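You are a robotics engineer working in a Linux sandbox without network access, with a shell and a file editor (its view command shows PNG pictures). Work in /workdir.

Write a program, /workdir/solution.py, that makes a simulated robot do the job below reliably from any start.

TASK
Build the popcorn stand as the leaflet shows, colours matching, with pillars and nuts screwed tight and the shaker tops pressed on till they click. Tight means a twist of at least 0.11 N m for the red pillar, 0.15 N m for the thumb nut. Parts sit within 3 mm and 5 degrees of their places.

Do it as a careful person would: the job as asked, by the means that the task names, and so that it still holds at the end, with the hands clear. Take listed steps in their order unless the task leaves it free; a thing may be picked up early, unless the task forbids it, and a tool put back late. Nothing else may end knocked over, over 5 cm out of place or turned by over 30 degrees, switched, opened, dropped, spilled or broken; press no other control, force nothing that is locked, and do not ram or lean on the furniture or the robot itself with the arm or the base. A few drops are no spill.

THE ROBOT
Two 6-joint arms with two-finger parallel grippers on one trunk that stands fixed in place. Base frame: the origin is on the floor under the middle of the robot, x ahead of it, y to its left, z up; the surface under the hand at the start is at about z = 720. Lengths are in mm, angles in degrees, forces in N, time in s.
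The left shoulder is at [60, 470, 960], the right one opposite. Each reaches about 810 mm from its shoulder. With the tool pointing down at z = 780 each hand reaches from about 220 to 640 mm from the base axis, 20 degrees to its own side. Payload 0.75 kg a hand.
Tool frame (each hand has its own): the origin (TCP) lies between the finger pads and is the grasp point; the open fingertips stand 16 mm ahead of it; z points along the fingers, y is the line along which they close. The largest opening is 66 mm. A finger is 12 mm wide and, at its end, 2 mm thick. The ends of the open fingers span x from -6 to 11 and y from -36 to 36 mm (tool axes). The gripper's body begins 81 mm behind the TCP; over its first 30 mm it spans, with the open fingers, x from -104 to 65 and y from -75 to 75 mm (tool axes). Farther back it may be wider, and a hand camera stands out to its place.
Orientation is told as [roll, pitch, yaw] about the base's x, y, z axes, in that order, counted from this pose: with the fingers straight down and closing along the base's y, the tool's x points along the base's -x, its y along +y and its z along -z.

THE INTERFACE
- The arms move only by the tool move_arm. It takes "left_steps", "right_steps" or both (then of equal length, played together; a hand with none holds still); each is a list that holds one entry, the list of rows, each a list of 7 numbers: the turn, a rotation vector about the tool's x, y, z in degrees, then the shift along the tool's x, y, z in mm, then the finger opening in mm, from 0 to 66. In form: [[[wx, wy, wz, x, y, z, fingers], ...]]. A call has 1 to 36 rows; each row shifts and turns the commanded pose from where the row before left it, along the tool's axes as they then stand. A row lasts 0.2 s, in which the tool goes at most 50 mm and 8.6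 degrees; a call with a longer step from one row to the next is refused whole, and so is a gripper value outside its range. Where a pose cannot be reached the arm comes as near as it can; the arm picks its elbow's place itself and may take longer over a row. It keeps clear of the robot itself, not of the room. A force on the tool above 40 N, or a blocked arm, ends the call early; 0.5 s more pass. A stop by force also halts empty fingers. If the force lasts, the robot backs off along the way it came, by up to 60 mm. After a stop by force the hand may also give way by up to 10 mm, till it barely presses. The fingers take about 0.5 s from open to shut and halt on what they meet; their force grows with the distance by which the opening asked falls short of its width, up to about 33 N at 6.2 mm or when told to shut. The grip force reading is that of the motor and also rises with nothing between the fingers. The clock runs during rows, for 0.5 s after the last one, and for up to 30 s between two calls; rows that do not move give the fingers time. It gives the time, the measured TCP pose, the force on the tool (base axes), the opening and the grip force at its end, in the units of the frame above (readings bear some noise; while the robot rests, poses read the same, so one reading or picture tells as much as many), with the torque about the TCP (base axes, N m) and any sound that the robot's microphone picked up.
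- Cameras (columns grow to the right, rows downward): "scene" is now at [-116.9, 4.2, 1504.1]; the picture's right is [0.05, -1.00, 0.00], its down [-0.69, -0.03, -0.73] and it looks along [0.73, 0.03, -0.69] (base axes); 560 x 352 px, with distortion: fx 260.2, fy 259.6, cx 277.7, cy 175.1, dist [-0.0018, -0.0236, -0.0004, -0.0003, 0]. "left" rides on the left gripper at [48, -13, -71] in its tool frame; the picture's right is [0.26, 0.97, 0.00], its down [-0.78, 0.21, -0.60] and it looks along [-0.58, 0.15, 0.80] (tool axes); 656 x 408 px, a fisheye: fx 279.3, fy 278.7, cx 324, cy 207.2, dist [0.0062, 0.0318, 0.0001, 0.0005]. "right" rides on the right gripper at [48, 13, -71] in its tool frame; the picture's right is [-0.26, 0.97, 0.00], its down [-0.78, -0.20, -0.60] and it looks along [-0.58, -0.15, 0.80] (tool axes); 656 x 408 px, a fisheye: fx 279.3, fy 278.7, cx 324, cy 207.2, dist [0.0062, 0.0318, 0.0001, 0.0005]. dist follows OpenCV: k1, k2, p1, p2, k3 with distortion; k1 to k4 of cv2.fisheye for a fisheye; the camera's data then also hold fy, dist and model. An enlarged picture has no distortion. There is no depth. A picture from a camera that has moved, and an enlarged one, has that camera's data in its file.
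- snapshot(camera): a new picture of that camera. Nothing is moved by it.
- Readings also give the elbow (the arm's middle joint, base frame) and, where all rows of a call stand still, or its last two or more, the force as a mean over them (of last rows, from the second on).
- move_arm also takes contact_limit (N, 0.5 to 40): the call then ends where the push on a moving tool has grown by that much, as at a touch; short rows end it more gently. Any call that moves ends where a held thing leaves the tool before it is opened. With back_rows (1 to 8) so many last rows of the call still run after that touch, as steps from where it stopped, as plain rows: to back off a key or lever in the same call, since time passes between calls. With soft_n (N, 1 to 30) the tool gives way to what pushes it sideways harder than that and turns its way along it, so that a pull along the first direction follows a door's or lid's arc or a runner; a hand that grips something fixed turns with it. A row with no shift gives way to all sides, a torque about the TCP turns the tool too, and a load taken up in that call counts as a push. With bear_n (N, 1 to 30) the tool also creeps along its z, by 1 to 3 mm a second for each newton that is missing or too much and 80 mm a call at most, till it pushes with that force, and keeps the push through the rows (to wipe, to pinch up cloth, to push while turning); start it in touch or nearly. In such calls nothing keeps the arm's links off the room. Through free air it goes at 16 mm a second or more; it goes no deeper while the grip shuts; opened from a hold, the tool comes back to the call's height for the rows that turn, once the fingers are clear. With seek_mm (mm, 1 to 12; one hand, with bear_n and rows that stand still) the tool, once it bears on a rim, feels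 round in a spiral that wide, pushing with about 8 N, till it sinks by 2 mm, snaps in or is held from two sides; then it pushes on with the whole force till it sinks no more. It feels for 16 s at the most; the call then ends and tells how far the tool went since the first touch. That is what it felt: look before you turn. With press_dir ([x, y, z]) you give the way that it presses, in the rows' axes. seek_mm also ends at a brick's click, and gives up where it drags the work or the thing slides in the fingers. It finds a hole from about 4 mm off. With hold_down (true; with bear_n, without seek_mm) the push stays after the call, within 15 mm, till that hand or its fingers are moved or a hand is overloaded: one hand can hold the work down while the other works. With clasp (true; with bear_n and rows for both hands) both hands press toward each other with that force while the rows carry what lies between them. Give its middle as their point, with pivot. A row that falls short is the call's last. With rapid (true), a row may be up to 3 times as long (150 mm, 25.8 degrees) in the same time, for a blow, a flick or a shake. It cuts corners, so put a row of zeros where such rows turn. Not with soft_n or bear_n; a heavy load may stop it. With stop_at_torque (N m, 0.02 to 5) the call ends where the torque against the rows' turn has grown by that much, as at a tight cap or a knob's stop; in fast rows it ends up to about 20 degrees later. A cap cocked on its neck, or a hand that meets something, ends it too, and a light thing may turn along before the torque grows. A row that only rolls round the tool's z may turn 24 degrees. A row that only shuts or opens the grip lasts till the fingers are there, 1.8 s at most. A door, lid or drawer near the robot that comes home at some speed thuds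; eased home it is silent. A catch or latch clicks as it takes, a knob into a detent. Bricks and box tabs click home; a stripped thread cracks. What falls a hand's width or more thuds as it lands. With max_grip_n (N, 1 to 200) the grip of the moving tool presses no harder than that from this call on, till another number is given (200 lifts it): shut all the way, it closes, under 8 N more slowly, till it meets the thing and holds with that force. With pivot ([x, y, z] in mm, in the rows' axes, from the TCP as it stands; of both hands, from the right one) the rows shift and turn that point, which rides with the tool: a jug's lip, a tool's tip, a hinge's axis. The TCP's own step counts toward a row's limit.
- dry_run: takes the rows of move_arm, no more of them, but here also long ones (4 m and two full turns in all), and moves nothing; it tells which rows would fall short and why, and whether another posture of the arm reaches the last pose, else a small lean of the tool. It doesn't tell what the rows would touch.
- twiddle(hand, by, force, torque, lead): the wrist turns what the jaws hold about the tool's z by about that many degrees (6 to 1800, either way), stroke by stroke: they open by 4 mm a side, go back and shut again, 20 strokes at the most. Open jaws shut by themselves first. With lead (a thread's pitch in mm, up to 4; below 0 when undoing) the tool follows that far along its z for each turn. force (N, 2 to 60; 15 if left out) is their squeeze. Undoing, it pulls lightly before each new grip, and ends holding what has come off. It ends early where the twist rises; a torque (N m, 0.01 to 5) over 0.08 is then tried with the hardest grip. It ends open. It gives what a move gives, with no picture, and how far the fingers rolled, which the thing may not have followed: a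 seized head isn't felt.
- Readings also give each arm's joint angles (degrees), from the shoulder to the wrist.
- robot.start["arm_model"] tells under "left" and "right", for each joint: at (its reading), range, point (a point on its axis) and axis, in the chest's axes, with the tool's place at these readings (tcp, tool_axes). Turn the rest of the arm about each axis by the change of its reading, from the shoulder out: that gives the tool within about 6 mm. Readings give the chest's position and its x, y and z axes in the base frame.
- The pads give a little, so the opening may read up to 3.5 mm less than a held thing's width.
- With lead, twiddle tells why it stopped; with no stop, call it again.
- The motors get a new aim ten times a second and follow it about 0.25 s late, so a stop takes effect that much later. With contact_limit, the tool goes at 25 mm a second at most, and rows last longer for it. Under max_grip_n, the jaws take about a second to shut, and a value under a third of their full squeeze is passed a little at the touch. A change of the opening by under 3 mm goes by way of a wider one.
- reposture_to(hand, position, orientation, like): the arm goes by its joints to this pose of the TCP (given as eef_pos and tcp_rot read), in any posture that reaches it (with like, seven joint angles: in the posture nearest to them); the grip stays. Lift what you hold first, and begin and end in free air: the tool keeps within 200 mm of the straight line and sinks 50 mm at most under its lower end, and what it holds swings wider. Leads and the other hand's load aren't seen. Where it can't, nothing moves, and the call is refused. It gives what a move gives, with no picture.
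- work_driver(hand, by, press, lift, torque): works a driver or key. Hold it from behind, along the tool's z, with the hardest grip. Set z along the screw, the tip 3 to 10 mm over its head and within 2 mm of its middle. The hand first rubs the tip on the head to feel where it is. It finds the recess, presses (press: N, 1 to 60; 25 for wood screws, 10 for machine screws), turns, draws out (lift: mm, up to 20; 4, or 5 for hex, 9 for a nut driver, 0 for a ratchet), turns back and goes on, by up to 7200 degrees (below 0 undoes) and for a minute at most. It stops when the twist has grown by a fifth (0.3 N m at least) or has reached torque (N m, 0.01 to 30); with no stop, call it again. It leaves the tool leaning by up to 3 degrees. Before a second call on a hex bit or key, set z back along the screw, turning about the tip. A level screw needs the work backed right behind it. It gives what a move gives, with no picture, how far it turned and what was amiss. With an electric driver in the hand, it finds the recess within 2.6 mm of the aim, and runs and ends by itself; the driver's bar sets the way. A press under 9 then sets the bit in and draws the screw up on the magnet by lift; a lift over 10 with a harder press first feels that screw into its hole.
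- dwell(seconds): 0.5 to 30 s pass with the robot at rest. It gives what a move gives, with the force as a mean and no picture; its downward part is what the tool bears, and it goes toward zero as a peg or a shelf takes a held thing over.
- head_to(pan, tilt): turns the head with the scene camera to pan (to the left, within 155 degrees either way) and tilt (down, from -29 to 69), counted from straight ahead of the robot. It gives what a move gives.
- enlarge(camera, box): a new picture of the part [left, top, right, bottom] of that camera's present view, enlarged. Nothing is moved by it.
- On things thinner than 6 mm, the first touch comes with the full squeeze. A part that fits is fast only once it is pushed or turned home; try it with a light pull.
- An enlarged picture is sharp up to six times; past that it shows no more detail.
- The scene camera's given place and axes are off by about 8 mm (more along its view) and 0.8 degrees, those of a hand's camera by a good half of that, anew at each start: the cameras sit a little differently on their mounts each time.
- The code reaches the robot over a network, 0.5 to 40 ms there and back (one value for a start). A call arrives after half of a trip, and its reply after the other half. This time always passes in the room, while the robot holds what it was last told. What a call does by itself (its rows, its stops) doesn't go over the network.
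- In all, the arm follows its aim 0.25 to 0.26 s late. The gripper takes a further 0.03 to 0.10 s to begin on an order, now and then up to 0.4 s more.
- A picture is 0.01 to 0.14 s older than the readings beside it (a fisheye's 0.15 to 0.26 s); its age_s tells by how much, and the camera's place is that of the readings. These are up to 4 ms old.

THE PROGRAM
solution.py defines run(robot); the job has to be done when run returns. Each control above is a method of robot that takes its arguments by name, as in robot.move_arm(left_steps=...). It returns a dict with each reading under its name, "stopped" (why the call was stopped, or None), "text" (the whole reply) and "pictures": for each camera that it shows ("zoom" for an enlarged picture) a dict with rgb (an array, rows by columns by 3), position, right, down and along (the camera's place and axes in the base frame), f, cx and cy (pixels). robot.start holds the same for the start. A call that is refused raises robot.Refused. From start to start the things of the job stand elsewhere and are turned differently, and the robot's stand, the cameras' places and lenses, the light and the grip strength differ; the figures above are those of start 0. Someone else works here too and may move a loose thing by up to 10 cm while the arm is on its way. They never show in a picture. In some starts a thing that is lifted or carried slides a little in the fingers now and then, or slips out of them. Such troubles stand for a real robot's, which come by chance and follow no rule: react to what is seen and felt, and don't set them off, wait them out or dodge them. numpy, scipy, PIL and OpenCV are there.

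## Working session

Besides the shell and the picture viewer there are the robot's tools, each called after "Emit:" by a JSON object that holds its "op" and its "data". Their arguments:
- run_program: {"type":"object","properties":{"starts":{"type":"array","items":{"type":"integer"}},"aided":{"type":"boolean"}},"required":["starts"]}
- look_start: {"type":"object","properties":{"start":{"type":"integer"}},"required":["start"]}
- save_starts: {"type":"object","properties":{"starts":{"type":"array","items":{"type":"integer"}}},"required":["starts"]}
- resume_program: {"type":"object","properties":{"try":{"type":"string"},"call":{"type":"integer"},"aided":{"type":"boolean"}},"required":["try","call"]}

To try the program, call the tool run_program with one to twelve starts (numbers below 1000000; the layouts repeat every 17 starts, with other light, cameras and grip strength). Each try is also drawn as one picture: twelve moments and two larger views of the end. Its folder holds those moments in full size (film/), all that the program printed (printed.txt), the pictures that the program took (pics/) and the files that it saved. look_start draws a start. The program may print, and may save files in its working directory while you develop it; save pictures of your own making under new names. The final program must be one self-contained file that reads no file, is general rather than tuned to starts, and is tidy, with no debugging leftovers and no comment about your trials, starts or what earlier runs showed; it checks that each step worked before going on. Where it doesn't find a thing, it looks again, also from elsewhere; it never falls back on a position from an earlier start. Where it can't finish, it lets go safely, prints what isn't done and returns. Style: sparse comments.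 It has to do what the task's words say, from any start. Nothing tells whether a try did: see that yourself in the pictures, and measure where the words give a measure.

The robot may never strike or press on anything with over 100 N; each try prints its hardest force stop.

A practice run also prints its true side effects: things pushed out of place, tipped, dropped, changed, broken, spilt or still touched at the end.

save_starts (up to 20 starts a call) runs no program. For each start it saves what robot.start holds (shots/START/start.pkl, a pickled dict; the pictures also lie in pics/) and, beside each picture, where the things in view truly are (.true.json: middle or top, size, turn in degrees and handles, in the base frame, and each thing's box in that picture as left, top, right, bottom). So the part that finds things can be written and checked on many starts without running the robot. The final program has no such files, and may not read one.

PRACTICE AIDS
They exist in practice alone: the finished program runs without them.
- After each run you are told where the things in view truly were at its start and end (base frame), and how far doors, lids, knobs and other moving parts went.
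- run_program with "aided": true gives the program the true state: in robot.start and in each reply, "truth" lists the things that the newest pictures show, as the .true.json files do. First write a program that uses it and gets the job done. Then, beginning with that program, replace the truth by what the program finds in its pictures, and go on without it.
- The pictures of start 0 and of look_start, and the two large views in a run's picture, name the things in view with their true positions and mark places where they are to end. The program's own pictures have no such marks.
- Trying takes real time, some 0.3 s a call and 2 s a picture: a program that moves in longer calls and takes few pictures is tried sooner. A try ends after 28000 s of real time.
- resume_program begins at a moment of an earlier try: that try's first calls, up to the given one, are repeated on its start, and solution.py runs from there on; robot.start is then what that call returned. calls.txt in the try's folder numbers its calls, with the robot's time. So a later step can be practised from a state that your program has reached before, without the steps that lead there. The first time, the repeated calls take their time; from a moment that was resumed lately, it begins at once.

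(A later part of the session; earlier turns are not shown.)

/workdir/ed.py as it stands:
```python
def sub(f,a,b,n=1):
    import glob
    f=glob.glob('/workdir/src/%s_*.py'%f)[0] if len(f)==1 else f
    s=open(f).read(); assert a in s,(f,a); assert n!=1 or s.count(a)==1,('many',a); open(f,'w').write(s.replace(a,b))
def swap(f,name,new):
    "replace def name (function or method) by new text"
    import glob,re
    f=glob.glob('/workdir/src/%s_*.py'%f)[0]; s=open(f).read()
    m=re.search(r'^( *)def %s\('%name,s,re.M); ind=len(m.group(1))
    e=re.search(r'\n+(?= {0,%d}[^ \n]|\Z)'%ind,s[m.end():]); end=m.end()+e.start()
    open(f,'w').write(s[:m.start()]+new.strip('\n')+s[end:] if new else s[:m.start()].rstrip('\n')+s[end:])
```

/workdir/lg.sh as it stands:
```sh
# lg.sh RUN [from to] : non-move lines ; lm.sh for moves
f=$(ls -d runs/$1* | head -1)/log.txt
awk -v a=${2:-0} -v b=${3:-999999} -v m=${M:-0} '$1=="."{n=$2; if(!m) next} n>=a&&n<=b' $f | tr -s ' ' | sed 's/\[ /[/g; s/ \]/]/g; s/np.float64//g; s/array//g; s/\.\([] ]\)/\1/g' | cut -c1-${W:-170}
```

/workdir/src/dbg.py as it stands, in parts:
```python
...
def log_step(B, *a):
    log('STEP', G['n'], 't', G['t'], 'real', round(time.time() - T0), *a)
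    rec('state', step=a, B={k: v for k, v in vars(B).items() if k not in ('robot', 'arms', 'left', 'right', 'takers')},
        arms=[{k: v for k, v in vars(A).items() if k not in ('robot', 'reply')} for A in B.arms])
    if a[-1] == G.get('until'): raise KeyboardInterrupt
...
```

```bash
cd /workdir && cat src/f_build.py; cat lib.py
```

```text
# ---------------------------------------------------------------- building

WORK_ZONE = Block(-160, -130, 0, 160, 100, 100)


class Builder(Handler):
    """Carries out the leaflet's steps."""

    def __init__(self, robot):
        super().__init__(robot)
        self.takers = {name: getattr(self, seat.side) for name, seat in SEATS.items()}

    def get_bearings(self):
        """Finds everything, and calibrates the arms and cameras on the base."""
        for arm in self.arms:
            arm.anchor()
        top = self.survey()
        base, score = find_plate(top, Thing('base', BASE, TABLE * Z), range(0, 360, 4),
                                 (290, -260), (660, 200))
        log('   found base', base.p, heading(base.R[:, 0]), score)
        if score < SEEN:
            raise Setback('the base is nowhere to be seen')
        self.note(base, *find_fixtures(top))
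        shots = []
        for arm in self.arms:
            for q in self.varied_views(arm, base.middle, 9):
                self.go(arm, q, 60)
                view = self.look(arm)
                shots.append((arm, arm.raw, view))
        base, error, scores = calibrate(self.arms, shots, top, base)
        log_calibration(self, shots, top, base, scores)
        if np.median(scores.reshape(2, -1), axis=1).min() < 0.55:
            for arm in self.arms:
                arm.correct(np.zeros(18))
            raise Setback('the cameras could not be calibrated')
        self.scene_error = error
        self.note(base, *find_fixtures(top))
        self.sure.add('base')
        for name in self.parts:
            self.spot([top], name)
        for kind in ('pillar', 'nut'):
            pair = [self.things.pop(name) for name in list(self.things) if name.endswith(kind)]
            for side, thing in zip(STUDS, sorted(pair, key=lambda thing: -thing.p[1])):
                thing.name = f'{side} {kind}'
                self.note(thing)

    def seat(self, name):
        """A part as it sits on the finished stand."""
        base, thing = self.things['base'], self.things.get(name) or self.parts[name]
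        return thing.at(SEATS[name].place, rx(90 * (thing.shape is SIGN))).moved(base.p, base.R)

    def note_stand(self, base):
        self.note(base.at(vec(*base.p[:2], TABLE), rz(heading(base.R[:, 0]))))
        self.note(*map(self.seat, self.mounted))

    def place_base(self, slack=1.0):
        """Slides the base to where both arms reach it, clearing its way first."""
        for _ in range(20):
            self.note_stand(self.locate('base'))
            path = self.base_path()
            zone = Thing('zone', WORK_ZONE, path[-1].p, path[-1].R)
            there = (norm(path[0].p - path[-1].p) < 12 * slack
                     and between(path[0].R[:, 0], path[-1].R[:, 0]) < 3 * slack)
            self.keep_out = [zone] if there else [zone, *path[:2:-2]]
            blockers = [thing for thing in self.others(*self.mounted) if isinstance(thing.shape, Round)
                        and min(pose.distance(thing.cloud).min() for pose in self.keep_out) < 18]
            if there and (slack > 1 or not blockers):
                return
            if blockers:
                name = min(blockers, key=lambda thing: thing.middle[0]).name
                self.shift(name, self.takers[name])
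            else:
                self.drag(path)
        raise Setback('the base does not come to its place')

    def drag(self, path):
        """Slides the base along as much of the path as one grip allows."""
        way, count = self.way_to_drag(path)
        log('  drag', way.arm.side, count, 'of', len(path))
        arm = way.arm
        self.grip(way)
        q = np.array([arm.inverse(*tool_pose(arm.held, pose.p, pose.R)) for pose in path[1:count]])
        going, ahead = arm.follow(q, free=False), 0
        for _ in range(2):
            ahead = ahead + np.clip(0.7 * (q[-1] - arm.q), -4, 4)
            going = going and arm.follow([q[-1] + ahead], free=False)
        self.release(arm)

    def sight(self, arm, name):
        """Takes a picture and gives a part's seat as it shows there."""
        view, seat, guide = self.look(arm), self.seat(name), self.things[SEATS[name].guide]
        if arm.held:
            self.check_hold(arm, view)
        found, score = self.refit([view], guide, (3, 3, 1, 0.3, 0.3, 1), 250, pivot=seat.p)
        if score < 0.35:
            self.sure.discard('base')
            raise Setback('the stand is no longer where it was')
        self.note_stand(self.things['base'].within(guide.p, guide.R).moved(found.p, found.R))
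        return seat.within(guide.p, guide.R).moved(found.p, found.R), view

    def aim(self, arm, name):
        """The pose of the tool in which the part that it holds is on its seat."""
        seat, _ = self.sight(arm, name)
        R = arm.R @ arm.held.R
        turn = seat.R if isinstance(seat.shape, Plate) else swing(R[:, 2], seat.R[:, 2]) @ R
        return tool_pose(arm.held, seat.p, turn)

    def insert(self, arm, name):
        """Brings the held part over its seat and tries until it goes on or in."""
        shape, (_, _, _, entry, rest) = arm.held.shape, SEATS[name]
        way = self.way_to_mount(arm, arm.grasp._replace(held=arm.held), self.seat(name))
        if not way:
            raise Setback(f'the {name} cannot be mounted as it is held')
        p, R = tool_pose(arm.held, way.thing.p, way.thing.R)
        self.go(arm, arm.inverse(p + (entry + 22) * Z, R))
        p, R = self.aim(arm, name)
        scatter = self.things['base'].R * ([0.2, 0.5, 0] if shape is SIGN else [0.55, 0.55, 0])
        drop = min(entry - rest, 10)
        for attempt in range(20):
            arm.slide(p + (entry + 4) * Z, R, 6)
            p, R = self.aim(arm, name)
            p = p + scatter @ rz(137.5 * attempt)[:, 1] * np.sqrt(attempt)
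            log('  insert', name, attempt, p)
            arm.settle(p + (entry + 2) * Z, R, 1.2 if shape is TUB else 0.5, arm.held.p, 1,
                       0.2 if shape is RACK else 1)
            if arm.lower(p + (entry - drop - 2) * Z, R, push=9 if shape is TOP else 4) < 2 + drop / 2:
                return
        raise Setback(f'the {name} does not go into its place')

    def push_home(self, arm, name):
        p, R = arm.p, arm.R
        left = (arm.held.moved(p, R).p - self.seat(name).p)[2]
        arm.lower(p - (left + 4) * Z, R, 4, {TOP: 10, SIGN: 7}.get(arm.held.shape, 4))
        self.release(arm, snug(arm.grasp).opening)

    def screw(self, arm, name):
        """Turns the held part home, stroke by stroke."""
        wanted, opening = TIGHT[arm.held.shape], snug(arm.grasp).opening
        self.note(arm.held.moved(arm.p, arm.R))
        arm.held, stiff = None, False
        for _ in range(14):
            turn = 135 - arm.q[5]
            if not stiff and turn > 10:
                stiff = not arm.roll(turn, turn / 360, stop_at_torque=0.12) or arm.twist() > 0.11
            twists = []
            while stiff and arm.q[5] < 160:
                arm.roll(4)
                twists.append(arm.twist())
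                slipping = len(twists) > 14 and np.median(twists[-5:]) > wanted + 0.04
                if slipping or min(twists[-2:]) > wanted + 0.09:
                    log('  tight', name, vec(*twists))
                    arm.ease()
                    arm.fingers(opening)
                    return self.withdraw(arm)
                stiff = len(twists) < 5 or max(twists[-3:]) > 0.08
            if arm.width < arm.grasp.width - 5:
                break
            p, R = arm.p, swing(arm.R[:, 2], -Z) @ arm.R @ rz(-135 - arm.q[5])
            arm.ease()
            arm.fingers(opening)
            arm.roll(-135 - arm.q[5])
            arm.settle(p, R, height=0.8, turn=5)
            arm.fingers(0)
        raise Setback(f'the {name} does not get tight')

    def confirm(self, arm, name):
        """Looks whether a part sits in its place."""
        seat, view = self.sight(arm, name)
        found, score = self.refit([view], seat, (0.7, 0.7, 2, 2, 2, 0.3))
        if score < 0.35:
            self.lose(seat)
            raise Setback(f'the {name} is not in its place')
        self.note(found)
        log('  confirm', name, found.middle - seat.middle, between(found.R[:, 2], seat.R[:, 2]).round(1))
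        if norm(found.middle - seat.middle) > 4 or between(found.R[:, 2], seat.R[:, 2]) > 4:
            raise Setback(f'the {name} does not sit right')

    def mount(self, name):
        self.place_base(2.5)
        self.due = name
        arm, seat, thing = self.takers[name], self.seat(name), self.locate(name)
        off = thing.p - seat.p
        ways = [self.way_to_mount(arm, grasp, thing) for grasp in grasps(thing, True)]
        if norm(off[:2]) < 6 and abs(off[2]) < SEATS[name].entry - 1 and any(ways):
            self.grip(next(filter(None, ways)))
        else:
            self.fetch(name, seat)
            self.insert(arm, name)
        (self.screw if thing.shape in TIGHT else self.push_home)(arm, name)
        self.confirm(arm, name)
        self.mounted.add(name)
        self.sure.add(name)

    def recover(self):
        """Frees the hands after a setback."""
        for arm in self.arms:
            if arm.held and not self.still_holds(arm):
                thing = arm.held.moved(arm.p, arm.R)
                self.lose(rested(thing, TABLE))
                self.sure &= self.mounted
                arm.held = None
            if arm.held:
                self.lift(arm)
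                self.set_aside(arm, self.takers[arm.held.name])
            elif arm.opening < OPEN:
                arm.ease()
                arm.fingers(max(arm.opening, arm.width + 12))
                self.withdraw(arm)
            arm.anchor()

    def persist(self, step, *arguments):
        for tries_left in reversed(range(6)):
            try:
                log_step(self, step.__name__, *arguments)
                return step(*arguments)
            except (Setback, self.robot.Refused) as setback:
                log_setback(self, setback)
                if not tries_left:
                    raise
                with suppress(Setback, self.robot.Refused):
                    self.recover()

    def build(self):
        self.persist(self.get_bearings)
        self.persist(self.place_base)
        for name in SEATS:
            if name not in self.mounted:
                self.persist(self.mount, name)


def run(robot):
    builder = Builder(robot)
    try:
        builder.build()
    except (Setback, robot.Refused) as setback:
        missing = ', '.join(name for name in SEATS if name not in builder.mounted)
        print(f'Stopped because {setback}. Not mounted: {missing}.')
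        with suppress(Setback, robot.Refused):
            builder.recover()
    for arm in builder.arms:
        with suppress(Setback, robot.Refused):
            builder.park(arm)
import os,pickle,types,json,glob,sys,time
for f in sorted(glob.glob('/workdir/src/[a-z]_*.py')): exec(compile(open(f).read(),f,'exec'))
from maps import things as true_things
np.set_printoptions(precision=2, suppress=True, linewidth=220)
def log(*a): print(*a)
def log_move(*a): pass
def pic(f):
    c=json.load(open(f[:-4]+'.json')); c['rgb']=cv2.imread(f)[...,::-1].copy(); return c
def sview(c): return View(c,vec(*c['position']),camera_axes(c))
def zooms(s): return [sview(pic(f)) for f in sorted(glob.glob(glob.glob('/workdir/runs/02[45]_start%d'%s)[0]+'/pics/*zoom.png'))] if s>33 else [sview(c) for c in pickle.load(open('/workdir/runs/005_start%d/survey.pkl'%s,'rb'))[1:7]]
def draw(im,view,thing,col=(0,255,0),others=(),k=1):
    for u in view.project(thing.outline(view.eye,others)[0]): cv2.circle(im,tuple(np.int32(((u+.5)*k-.5).round())),1 if k>1 else 0,col,-1)
def show(ims,cols,k=1,out='/workdir/v/a.png'):
    h=max(i.shape[0] for i in ims); w=max(i.shape[1] for i in ims); M=np.zeros((-(-len(ims)//cols)*h,cols*w,3),np.uint8)
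    for n,i in enumerate(ims): M[n//cols*h:n//cols*h+i.shape[0],n%cols*w:n%cols*w+i.shape[1]]=i
    cv2.imwrite(out,cv2.resize(M[...,::-1],None,fx=k,fy=k,interpolation=cv2.INTER_AREA))
_d=open('/workdir/src/dbg.py').read(); exec(_d[_d.index('SH = '):_d.index('def rec(')])
from build import records
class Run:
    def __init__(s,name):
        s.dir=glob.glob('/workdir/runs/%s*'%name)[0]; s.recs=[unpack(r) for r in records(name)]; s.by={r['n']:r for r in s.recs if r['kind'] in('view','top')}; s.c={}
        fs=sorted([f for f in glob.glob(s.dir+'/pics/*t.png') if '/000_' not in f],key=lambda f:int(f.split('/')[-1].split('_')[0])); vs=s.of('view')
        if len(fs)!=len(vs): print('pics',len(fs),'views',len(vs))
        s.files={r['n']:f for r,f in zip(vs,fs[-len(vs):] if len(fs)>len(vs) else fs)}
    def of(s,kind): return [r for r in s.recs if r['kind']==kind]
    def view(s,n):
        n=n['V'] if isinstance(n,dict) else n
        if n not in s.c:
            r=s.by[n]
            if r['kind']=='top':
                rgb=cv2.imread(s.dir+'/top%d.png'%n)[...,::-1].copy(); c=next((c for c in s.of('cal') if c['top']['V']==n),r); v=View(dict(rgb=rgb,f=r['f'],cx=r['c'][0],cy=r['c'][1]),c['eye'],c['Rc'],rgb.sum(2)==0)
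            else:
                A=types.SimpleNamespace(camera=lambda *a:(r['eye'],r['Rc']),raw=r['raw'],errors=r['errors'],width=r['width'],R=r['R'],p=r['p'],sign=1 if r['side']=='left' else -1)
                v=hand_view(A,pic(s.files[n]))
            v.rec=r; s.c[n]=v
            if len(s.c)>40: s.c.pop(next(iter(s.c)))
        return s.c[n]
def crop(view,thing,others=(),size=300,pad=1.25,also=(),mask=False):
    u=view.project(thing.cloud); c=(u.min(0)+u.max(0))/2; k=size/(np.ptp(u,axis=0).max()*pad)
    rgb=np.uint8(view.rgb*(.6+.4*view.mask[...,None])+(1-view.mask[...,None])*[50,0,50]) if mask else view.rgb
    im=cv2.warpAffine(rgb,np.c_[np.eye(2)*k,size/2-k*c],(size,size),flags=cv2.INTER_CUBIC)
    for t,col in [(a,(255,0,255)) for a in also]+[(thing,(0,255,0))]:
        for u in view.project(t.outline(view.eye,others)[0]): cv2.circle(im,tuple(np.int32(((u-c)*k+size/2).round())),1,col,-1)
    return im
```

```bash
cd /workdir && export OMP_NUM_THREADS=1 OPENBLAS_NUM_THREADS=1 && python - <<'E'
from ed import *
sub('src/dbg.py',"'right', 'takers')}","'right', 'takers', 'get_bearings', 'build')}")
E
python build.py dev "from=027:right pillar" most=4
```

```text
resume at call 311
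1869 lines
```

Emit:
{"op": "resume_program", "data": {"try": "027_start14", "call": 311, "aided": true}}

```text
start 14: the program ran to its end; ended at 850 s after 348 calls; force stops 1, the hardest at 43 N; side effects: none; picture: runs/031_start14/film.png
truly, at the start (base frame, mm): popcorn stand base middle [557.0, -3.0, 736.0], turned -85.0 degrees; tub rack middle [558.0, 295.0, 749.0], turned -90.0 degrees; popcorn sign middle [658.0, 295.0, 775.0], turned -90.0 degrees; blue striped popcorn tub middle [789.0, -388.0, 763.0], turned -41.0 degrees; salt shaker middle [641.0, -285.0, 762.0], turned 178.0 degrees; yellow striped popcorn tub middle [632.0, -203.0, 772.0], turned 29.0 degrees; cheese shaker middle [581.0, -482.0, 753.0], turned -157.0 degrees; red striped popcorn tub middle [320.0, -306.0, 763.0], turned -126.0 degrees; chilli shaker middle [456.0, -209.0, 762.0], turned 2.0 degrees; red pillar middle [450.0, 479.0, 751.0], turned -1.0 degrees; thumb nut middle [395.0, 184.0, 730.0], turned -54.0 degrees; red pillar middle [363.0, 300.0, 751.0], turned 64.0 degrees; thumb nut middle [378.0, -37.0, 730.0], turned 7.0 degrees; blue shaker top middle [552.0, -411.0, 737.0], turned -33.0 degrees; yellow shaker top middle [463.0, -490.0, 728.0], turned -113.0 degrees; red shaker top middle [475.0, -313.0, 737.0], turned 103.0 degrees
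truly, at the end (base frame, mm): popcorn stand base middle [313.0, 4.0, 736.0], turned -85.0 degrees; tub rack middle [342.0, 6.0, 788.0], turned -84.0 degrees; popcorn sign middle [658.0, 294.0, 775.0], turned -90.0 degrees; blue striped popcorn tub middle [789.0, -388.0, 763.0], turned -41.0 degrees; salt shaker middle [641.0, -285.0, 762.0], turned 178.0 degrees; yellow striped popcorn tub middle [632.0, -203.0, 772.0], turned 29.0 degrees; cheese shaker middle [581.0, -482.0, 753.0], turned -157.0 degrees; red striped popcorn tub middle [320.0, -306.0, 763.0], turned -126.0 degrees; chilli shaker middle [456.0, -209.0, 762.0], turned 2.0 degrees; red pillar middle [323.0, 124.0, 771.0], turned 71.0 degrees; thumb nut middle [323.0, 124.0, 802.0], turned 13.0 degrees; red pillar middle [345.0, -113.0, 771.0], turned 78.0 degrees; thumb nut middle [383.0, -393.0, 730.0], turned 14.0 degrees; blue shaker top middle [552.0, -411.0, 737.0], turned -33.0 degrees; yellow shaker top middle [463.0, -490.0, 728.0], turned -113.0 degrees; red shaker top middle [475.0, -313.0, 737.0], turned 103.0 degrees
t 850.3 ['328 stopped in row 6 (left hand): the force on the tool passed its limit at 43 N (the readings are from after the stop); the commanded pose is now the measured one', '585 the left nut does not get tight', '609 the left nut is no longer where it was', '638 the fingers did not get round the left nut', '659 left hand out of reach, approached as far as the arm can']
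```

```bash
cd /workdir; bash lg.sh 031 | head -120
```

```text
STEP 311 t 0 real 0 get_bearings
STEP 311 t 0 real 0 place_base
STEP 311 t 0 real 0 mount right pillar
 spot 314 right pillar 0.74 [367.4 301.6 750.4] tilt 0 ERR [4.4 1.6 -0.6] tilt 0
 shift right pillar ('left', (0.9), ([270., -145., 771]), 0)
 fit 317 grip right pillar 0.77 d [1.1 3 -0.6] r [-0.1 -0.2 -0] ERR [5.5 4.6 -1.2] tilt 0
 fit 326 grip right pillar 0.75 d [-0.1 -0.3 0.6] r [0.1 -0.3 0] ERR [5.6 4.4 -0.6] tilt 0
SETBACK 328 stopped in row 6 (left hand): the force on the tool passed its limit at 43 N (the readings are from after the stop); the commanded pose is now the measured on
STEP 336 t 437.3 real 19 mount right pillar
 spot 341 right pillar 0.78 [368.9 301.3 750.5] tilt 0 ERR [5.9 1.3 -0.5] tilt 0
 shift right pillar ('left', (1.0), ([270., -145., 771]), 0)
 fit 344 grip right pillar 0.77 d [-0.6 3.4 -0.2] r [0.1 -0.6 -0] ERR [5.4 4.7 -0.7] tilt 0
 fit 348 grip right pillar 0.72 d [-0.4 -0.5 1.3] r [-0.2 -0.8 0] ERR [5.1 4.3 0.6] tilt 0
 fit 355 check_hold right pillar 0.82 d [0.5 0.4 0.9] r [-0.2 -0.3 0] ERR [5.4 3.6 0.6] tilt 0
 spot 368 right pillar 0.80 [271.2 -142.8 770.4] tilt 0 ERR [2.2 -0.8 -0.6] tilt 0
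 fit 371 grip right pillar 0.85 d [0.5 -0.2 -1.2] r [-0.5 -0.3 0] ERR [2.7 -1.1 -1.7] tilt 0
 fit 375 grip right pillar 0.85 d [-0.2 0.4 0.3] r [-0.4 -0.3 0] ERR [2.6 -1 -1.4] tilt 0
 fit 382 check_hold right pillar 0.80 d [-0.2 0.3 -0.4] r [-0.3 1.6 0] ERR [3.2 -1 -2.3] tilt 0
 fit 385 check_hold right pillar 0.74 d [0.4 -0.5 -0.1] r [0.1 -1.5 -0] ERR [0.5 -1.8 -1.2] tilt 1
 fit 385 check_hold right pillar 0.73 d [0.4 -0.5 -0.1] r [0.1 -1.6 -0] ERR [0.5 -1.8 -1.2] tilt 1
 fit 385 sight base 0.90 d [-1.1 -3.1 -0.2] r [-0.3 0.1 -0.6] ERR [3 -3.2 -0.7] tilt 0 yaw 0.1
 fit 388 check_hold right pillar 0.77 d [0.4 -0.5 -0.3] r [0.1 -1.6 0] ERR [0.1 -2.6 -1] tilt 1
 fit 388 check_hold right pillar 0.78 d [0.3 -0.5 -0.3] r [0.1 -1.7 0] ERR [0.1 -2.6 -1.1] tilt 1
 fit 388 sight base 0.89 d [-0 0.2 -0.3] r [-0.2 0.1 -0.3] ERR [2.9 -3 -0.8] tilt 0 yaw -0.2
 insert right pillar 0 [341.1 -155.4 776.6]
 tight right pillar [0.29]
 fit 437 sight base 0.87 d [-2.9 0.7 -0.3] r [-0.2 -0.1 -0.5] ERR [2 -1.3 -0.8] tilt 0 yaw 0.3
 fit 437 confirm right pillar 0.85 d [2 0.1 -0.5] r [-0.4 -0.4 -0] ERR [1.4 -1.3 -0.1] tilt 0
 confirm right pillar [1.96 0.09 -0.52] 0.6
STEP 437 t 575.9 real 123 mount rack
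 spot 442 rack 0.55 [564.2 292.9 751.5] tilt 2 ERR [6.2 -2.1 2.5] tilt 0 yaw 0.2
 fit 445 grip rack 0.67 d [0 -0.8 0.6] r [-0.4 0 0] ERR [6.2 -2.9 3] tilt 0 yaw 0.2
 fit 448 grip rack 0.68 d [0 -0 0.1] r [1.1 -0.4 -0] ERR [6.3 -2.9 3.1] tilt 0 yaw 0.1
 fit 455 check_hold rack 0.84 d [0.6 -0.8 0.1] r [0.8 1.1 -0.1] ERR [6.5 -2.4 3] tilt 0 yaw 0.3
 fit 458 check_hold rack 0.80 d [1.6 -1 -0.3] r [1.1 -0.1 -0.2] ERR [3.7 -1.7 -0.4] tilt 1 yaw -0.3
 fit 458 sight base 0.88 d [1.4 1 -0.4] r [0.4 0.1 0.2] ERR [3.4 -0.4 -0.9] tilt 0 yaw 0.4
 fit 461 check_hold rack 0.82 d [1.6 -0.9 -0.3] r [1.1 0 -0.2] ERR [4.1 -1.8 -1.1] tilt 1 yaw 0.6
 fit 461 sight base 0.93 d [-0.1 0 -0.6] r [0.4 0.2 -0] ERR [3.2 -0.3 -1.1] tilt 0 yaw 0.4
 insert rack 0 [341.26 -1.8 800.52]
 fit 483 sight base 0.92 d [-0.8 0.3 0.4] r [0.1 0.1 0] ERR [2.5 -0.9 -0.1] tilt 0 yaw -0.5
 fit 483 confirm rack 0.81 d [2.4 0.7 -1.9] r [0.5 0.6 0.1] ERR [3.9 -1.6 -1] tilt 0 yaw -0.4
 confirm rack [2.41 0.74 -1.9] 0.8
STEP 483 t 620.2 real 162 mount left nut
 spot 486 left nut 0.84 [400.4 183.7 730.3] tilt 9 ERR [5.4 -0.3 0.3] tilt 0
 fit 489 grip left nut 0.96 d [0.9 -0.1 0.1] r [-1.5 10.4 0] ERR [6.3 -0.4 0.4] tilt 0
 fit 493 grip left nut 0.97 d [-0.1 0 0.3] r [-0.4 1.5 0] ERR [6.1 -0.4 0.6] tilt 0
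 fit 500 check_hold left nut 0.63 d [0.7 -0.6 0.7] r [-0 0 0] ERR [5.4 -0.6 0.4] tilt 0
 fit 500 check_hold left nut 0.63 d [0.7 -0.7 1] r [-0.1 0.6 0] ERR [5.3 -0.7 0.7] tilt 0
 fit 503 check_hold left nut 0.66 d [0.8 0.7 0.2] r [0.2 -0.1 0] ERR [4.3 2.1 -0.7] tilt 1
 fit 503 check_hold left nut 0.66 d [0.8 0.5 0.4] r [1.4 -0.3 -0] ERR [4.2 1.9 -0.6] tilt 1
 fit 503 sight rack 0.87 d [3.5 3.2 -0.9] r [0.1 0.1 0.4] ERR [5 1 -0.4] tilt 0 yaw -0.1
 fit 506 check_hold left nut 0.67 d [0.8 0.6 0.3] r [0.2 -0.1 0] ERR [3.4 2.3 -0.4] tilt 1
 fit 506 check_hold left nut 0.67 d [0.8 0.4 0.6] r [1.4 -0.3 -0] ERR [3.4 2.1 -0.2] tilt 1
 fit 506 sight rack 0.91 d [0.2 -0 -0.7] r [0 0.1 0.1] ERR [5.1 1.1 -0.2] tilt 0 yaw -0.0
 insert left nut 0 [341.52 87.49 811.73]
SETBACK 585 the left nut does not get tight
STEP 593 t 755.0 real 281 mount left nut
 spot 597 left nut 0.42 [319.4 103.9 752.5] tilt 91 ERR [-3.6 -20.1 -49.5] tilt 0
 spot 603 left nut 0.46 [325.8 132 730.1] tilt 0 ERR [2.8 8 -71.9] tilt 0
 spot 606 left nut 0.50 [302.5 127.7 732.5] tilt 90 ERR [-20.5 3.7 -69.5] tilt 0
 shift left nut ('left', (4.4), ([370., 220., 732]), 90)
 fit 609 grip left nut 0.26 d [-3.5 6.8 0.3] r [0 0 -0.3] ERR [-24 10.5 -69.2] tilt 0
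SETBACK 609 the left nut is no longer where it was
STEP 614 t 785.0 real 313 mount left nut
 spot 621 left nut 0.43 [261.3 8.9 749.7] tilt 28 ERR [-61.7 -115.1 -52.3] tilt 0
 spot 624 left nut 0.57 [262.4 3.4 750.2] tilt 12 ERR [-60.6 -120.6 -51.8] tilt 0
 fit 627 grip left nut 0.49 d [1 -4.9 -0.1] r [1.5 7.9 0.1] ERR [-59.6 -125.6 -51.9] tilt 0
 fit 630 grip left nut 0.43 d [1.2 -3.1 0.8] r [-5.4 15 1.5] ERR [-58.4 -128.7 -51] tilt 0
SETBACK 638 the fingers did not get round the left nut
STEP 646 t 825.7 real 351 mount left nut
 spot 650 left nut 0.42 [261.9 -1.6 750.2] tilt 10 ERR [-61.1 -125.6 -51.8] tilt 0
 fit 654 grip left nut 0.36 d [3.1 -0.8 0] r [-3.2 -5.5 -0] ERR [-58 -126.4 -51.8] tilt 0
 fit 657 grip left nut 0.40 d [-0.8 4.5 0.7] r [3.2 -14.8 1.4] ERR [-58.8 -121.9 -51.1] tilt 0
SETBACK 659 left hand out of reach, approached as far as the arm can
END 659 850.3 366
```

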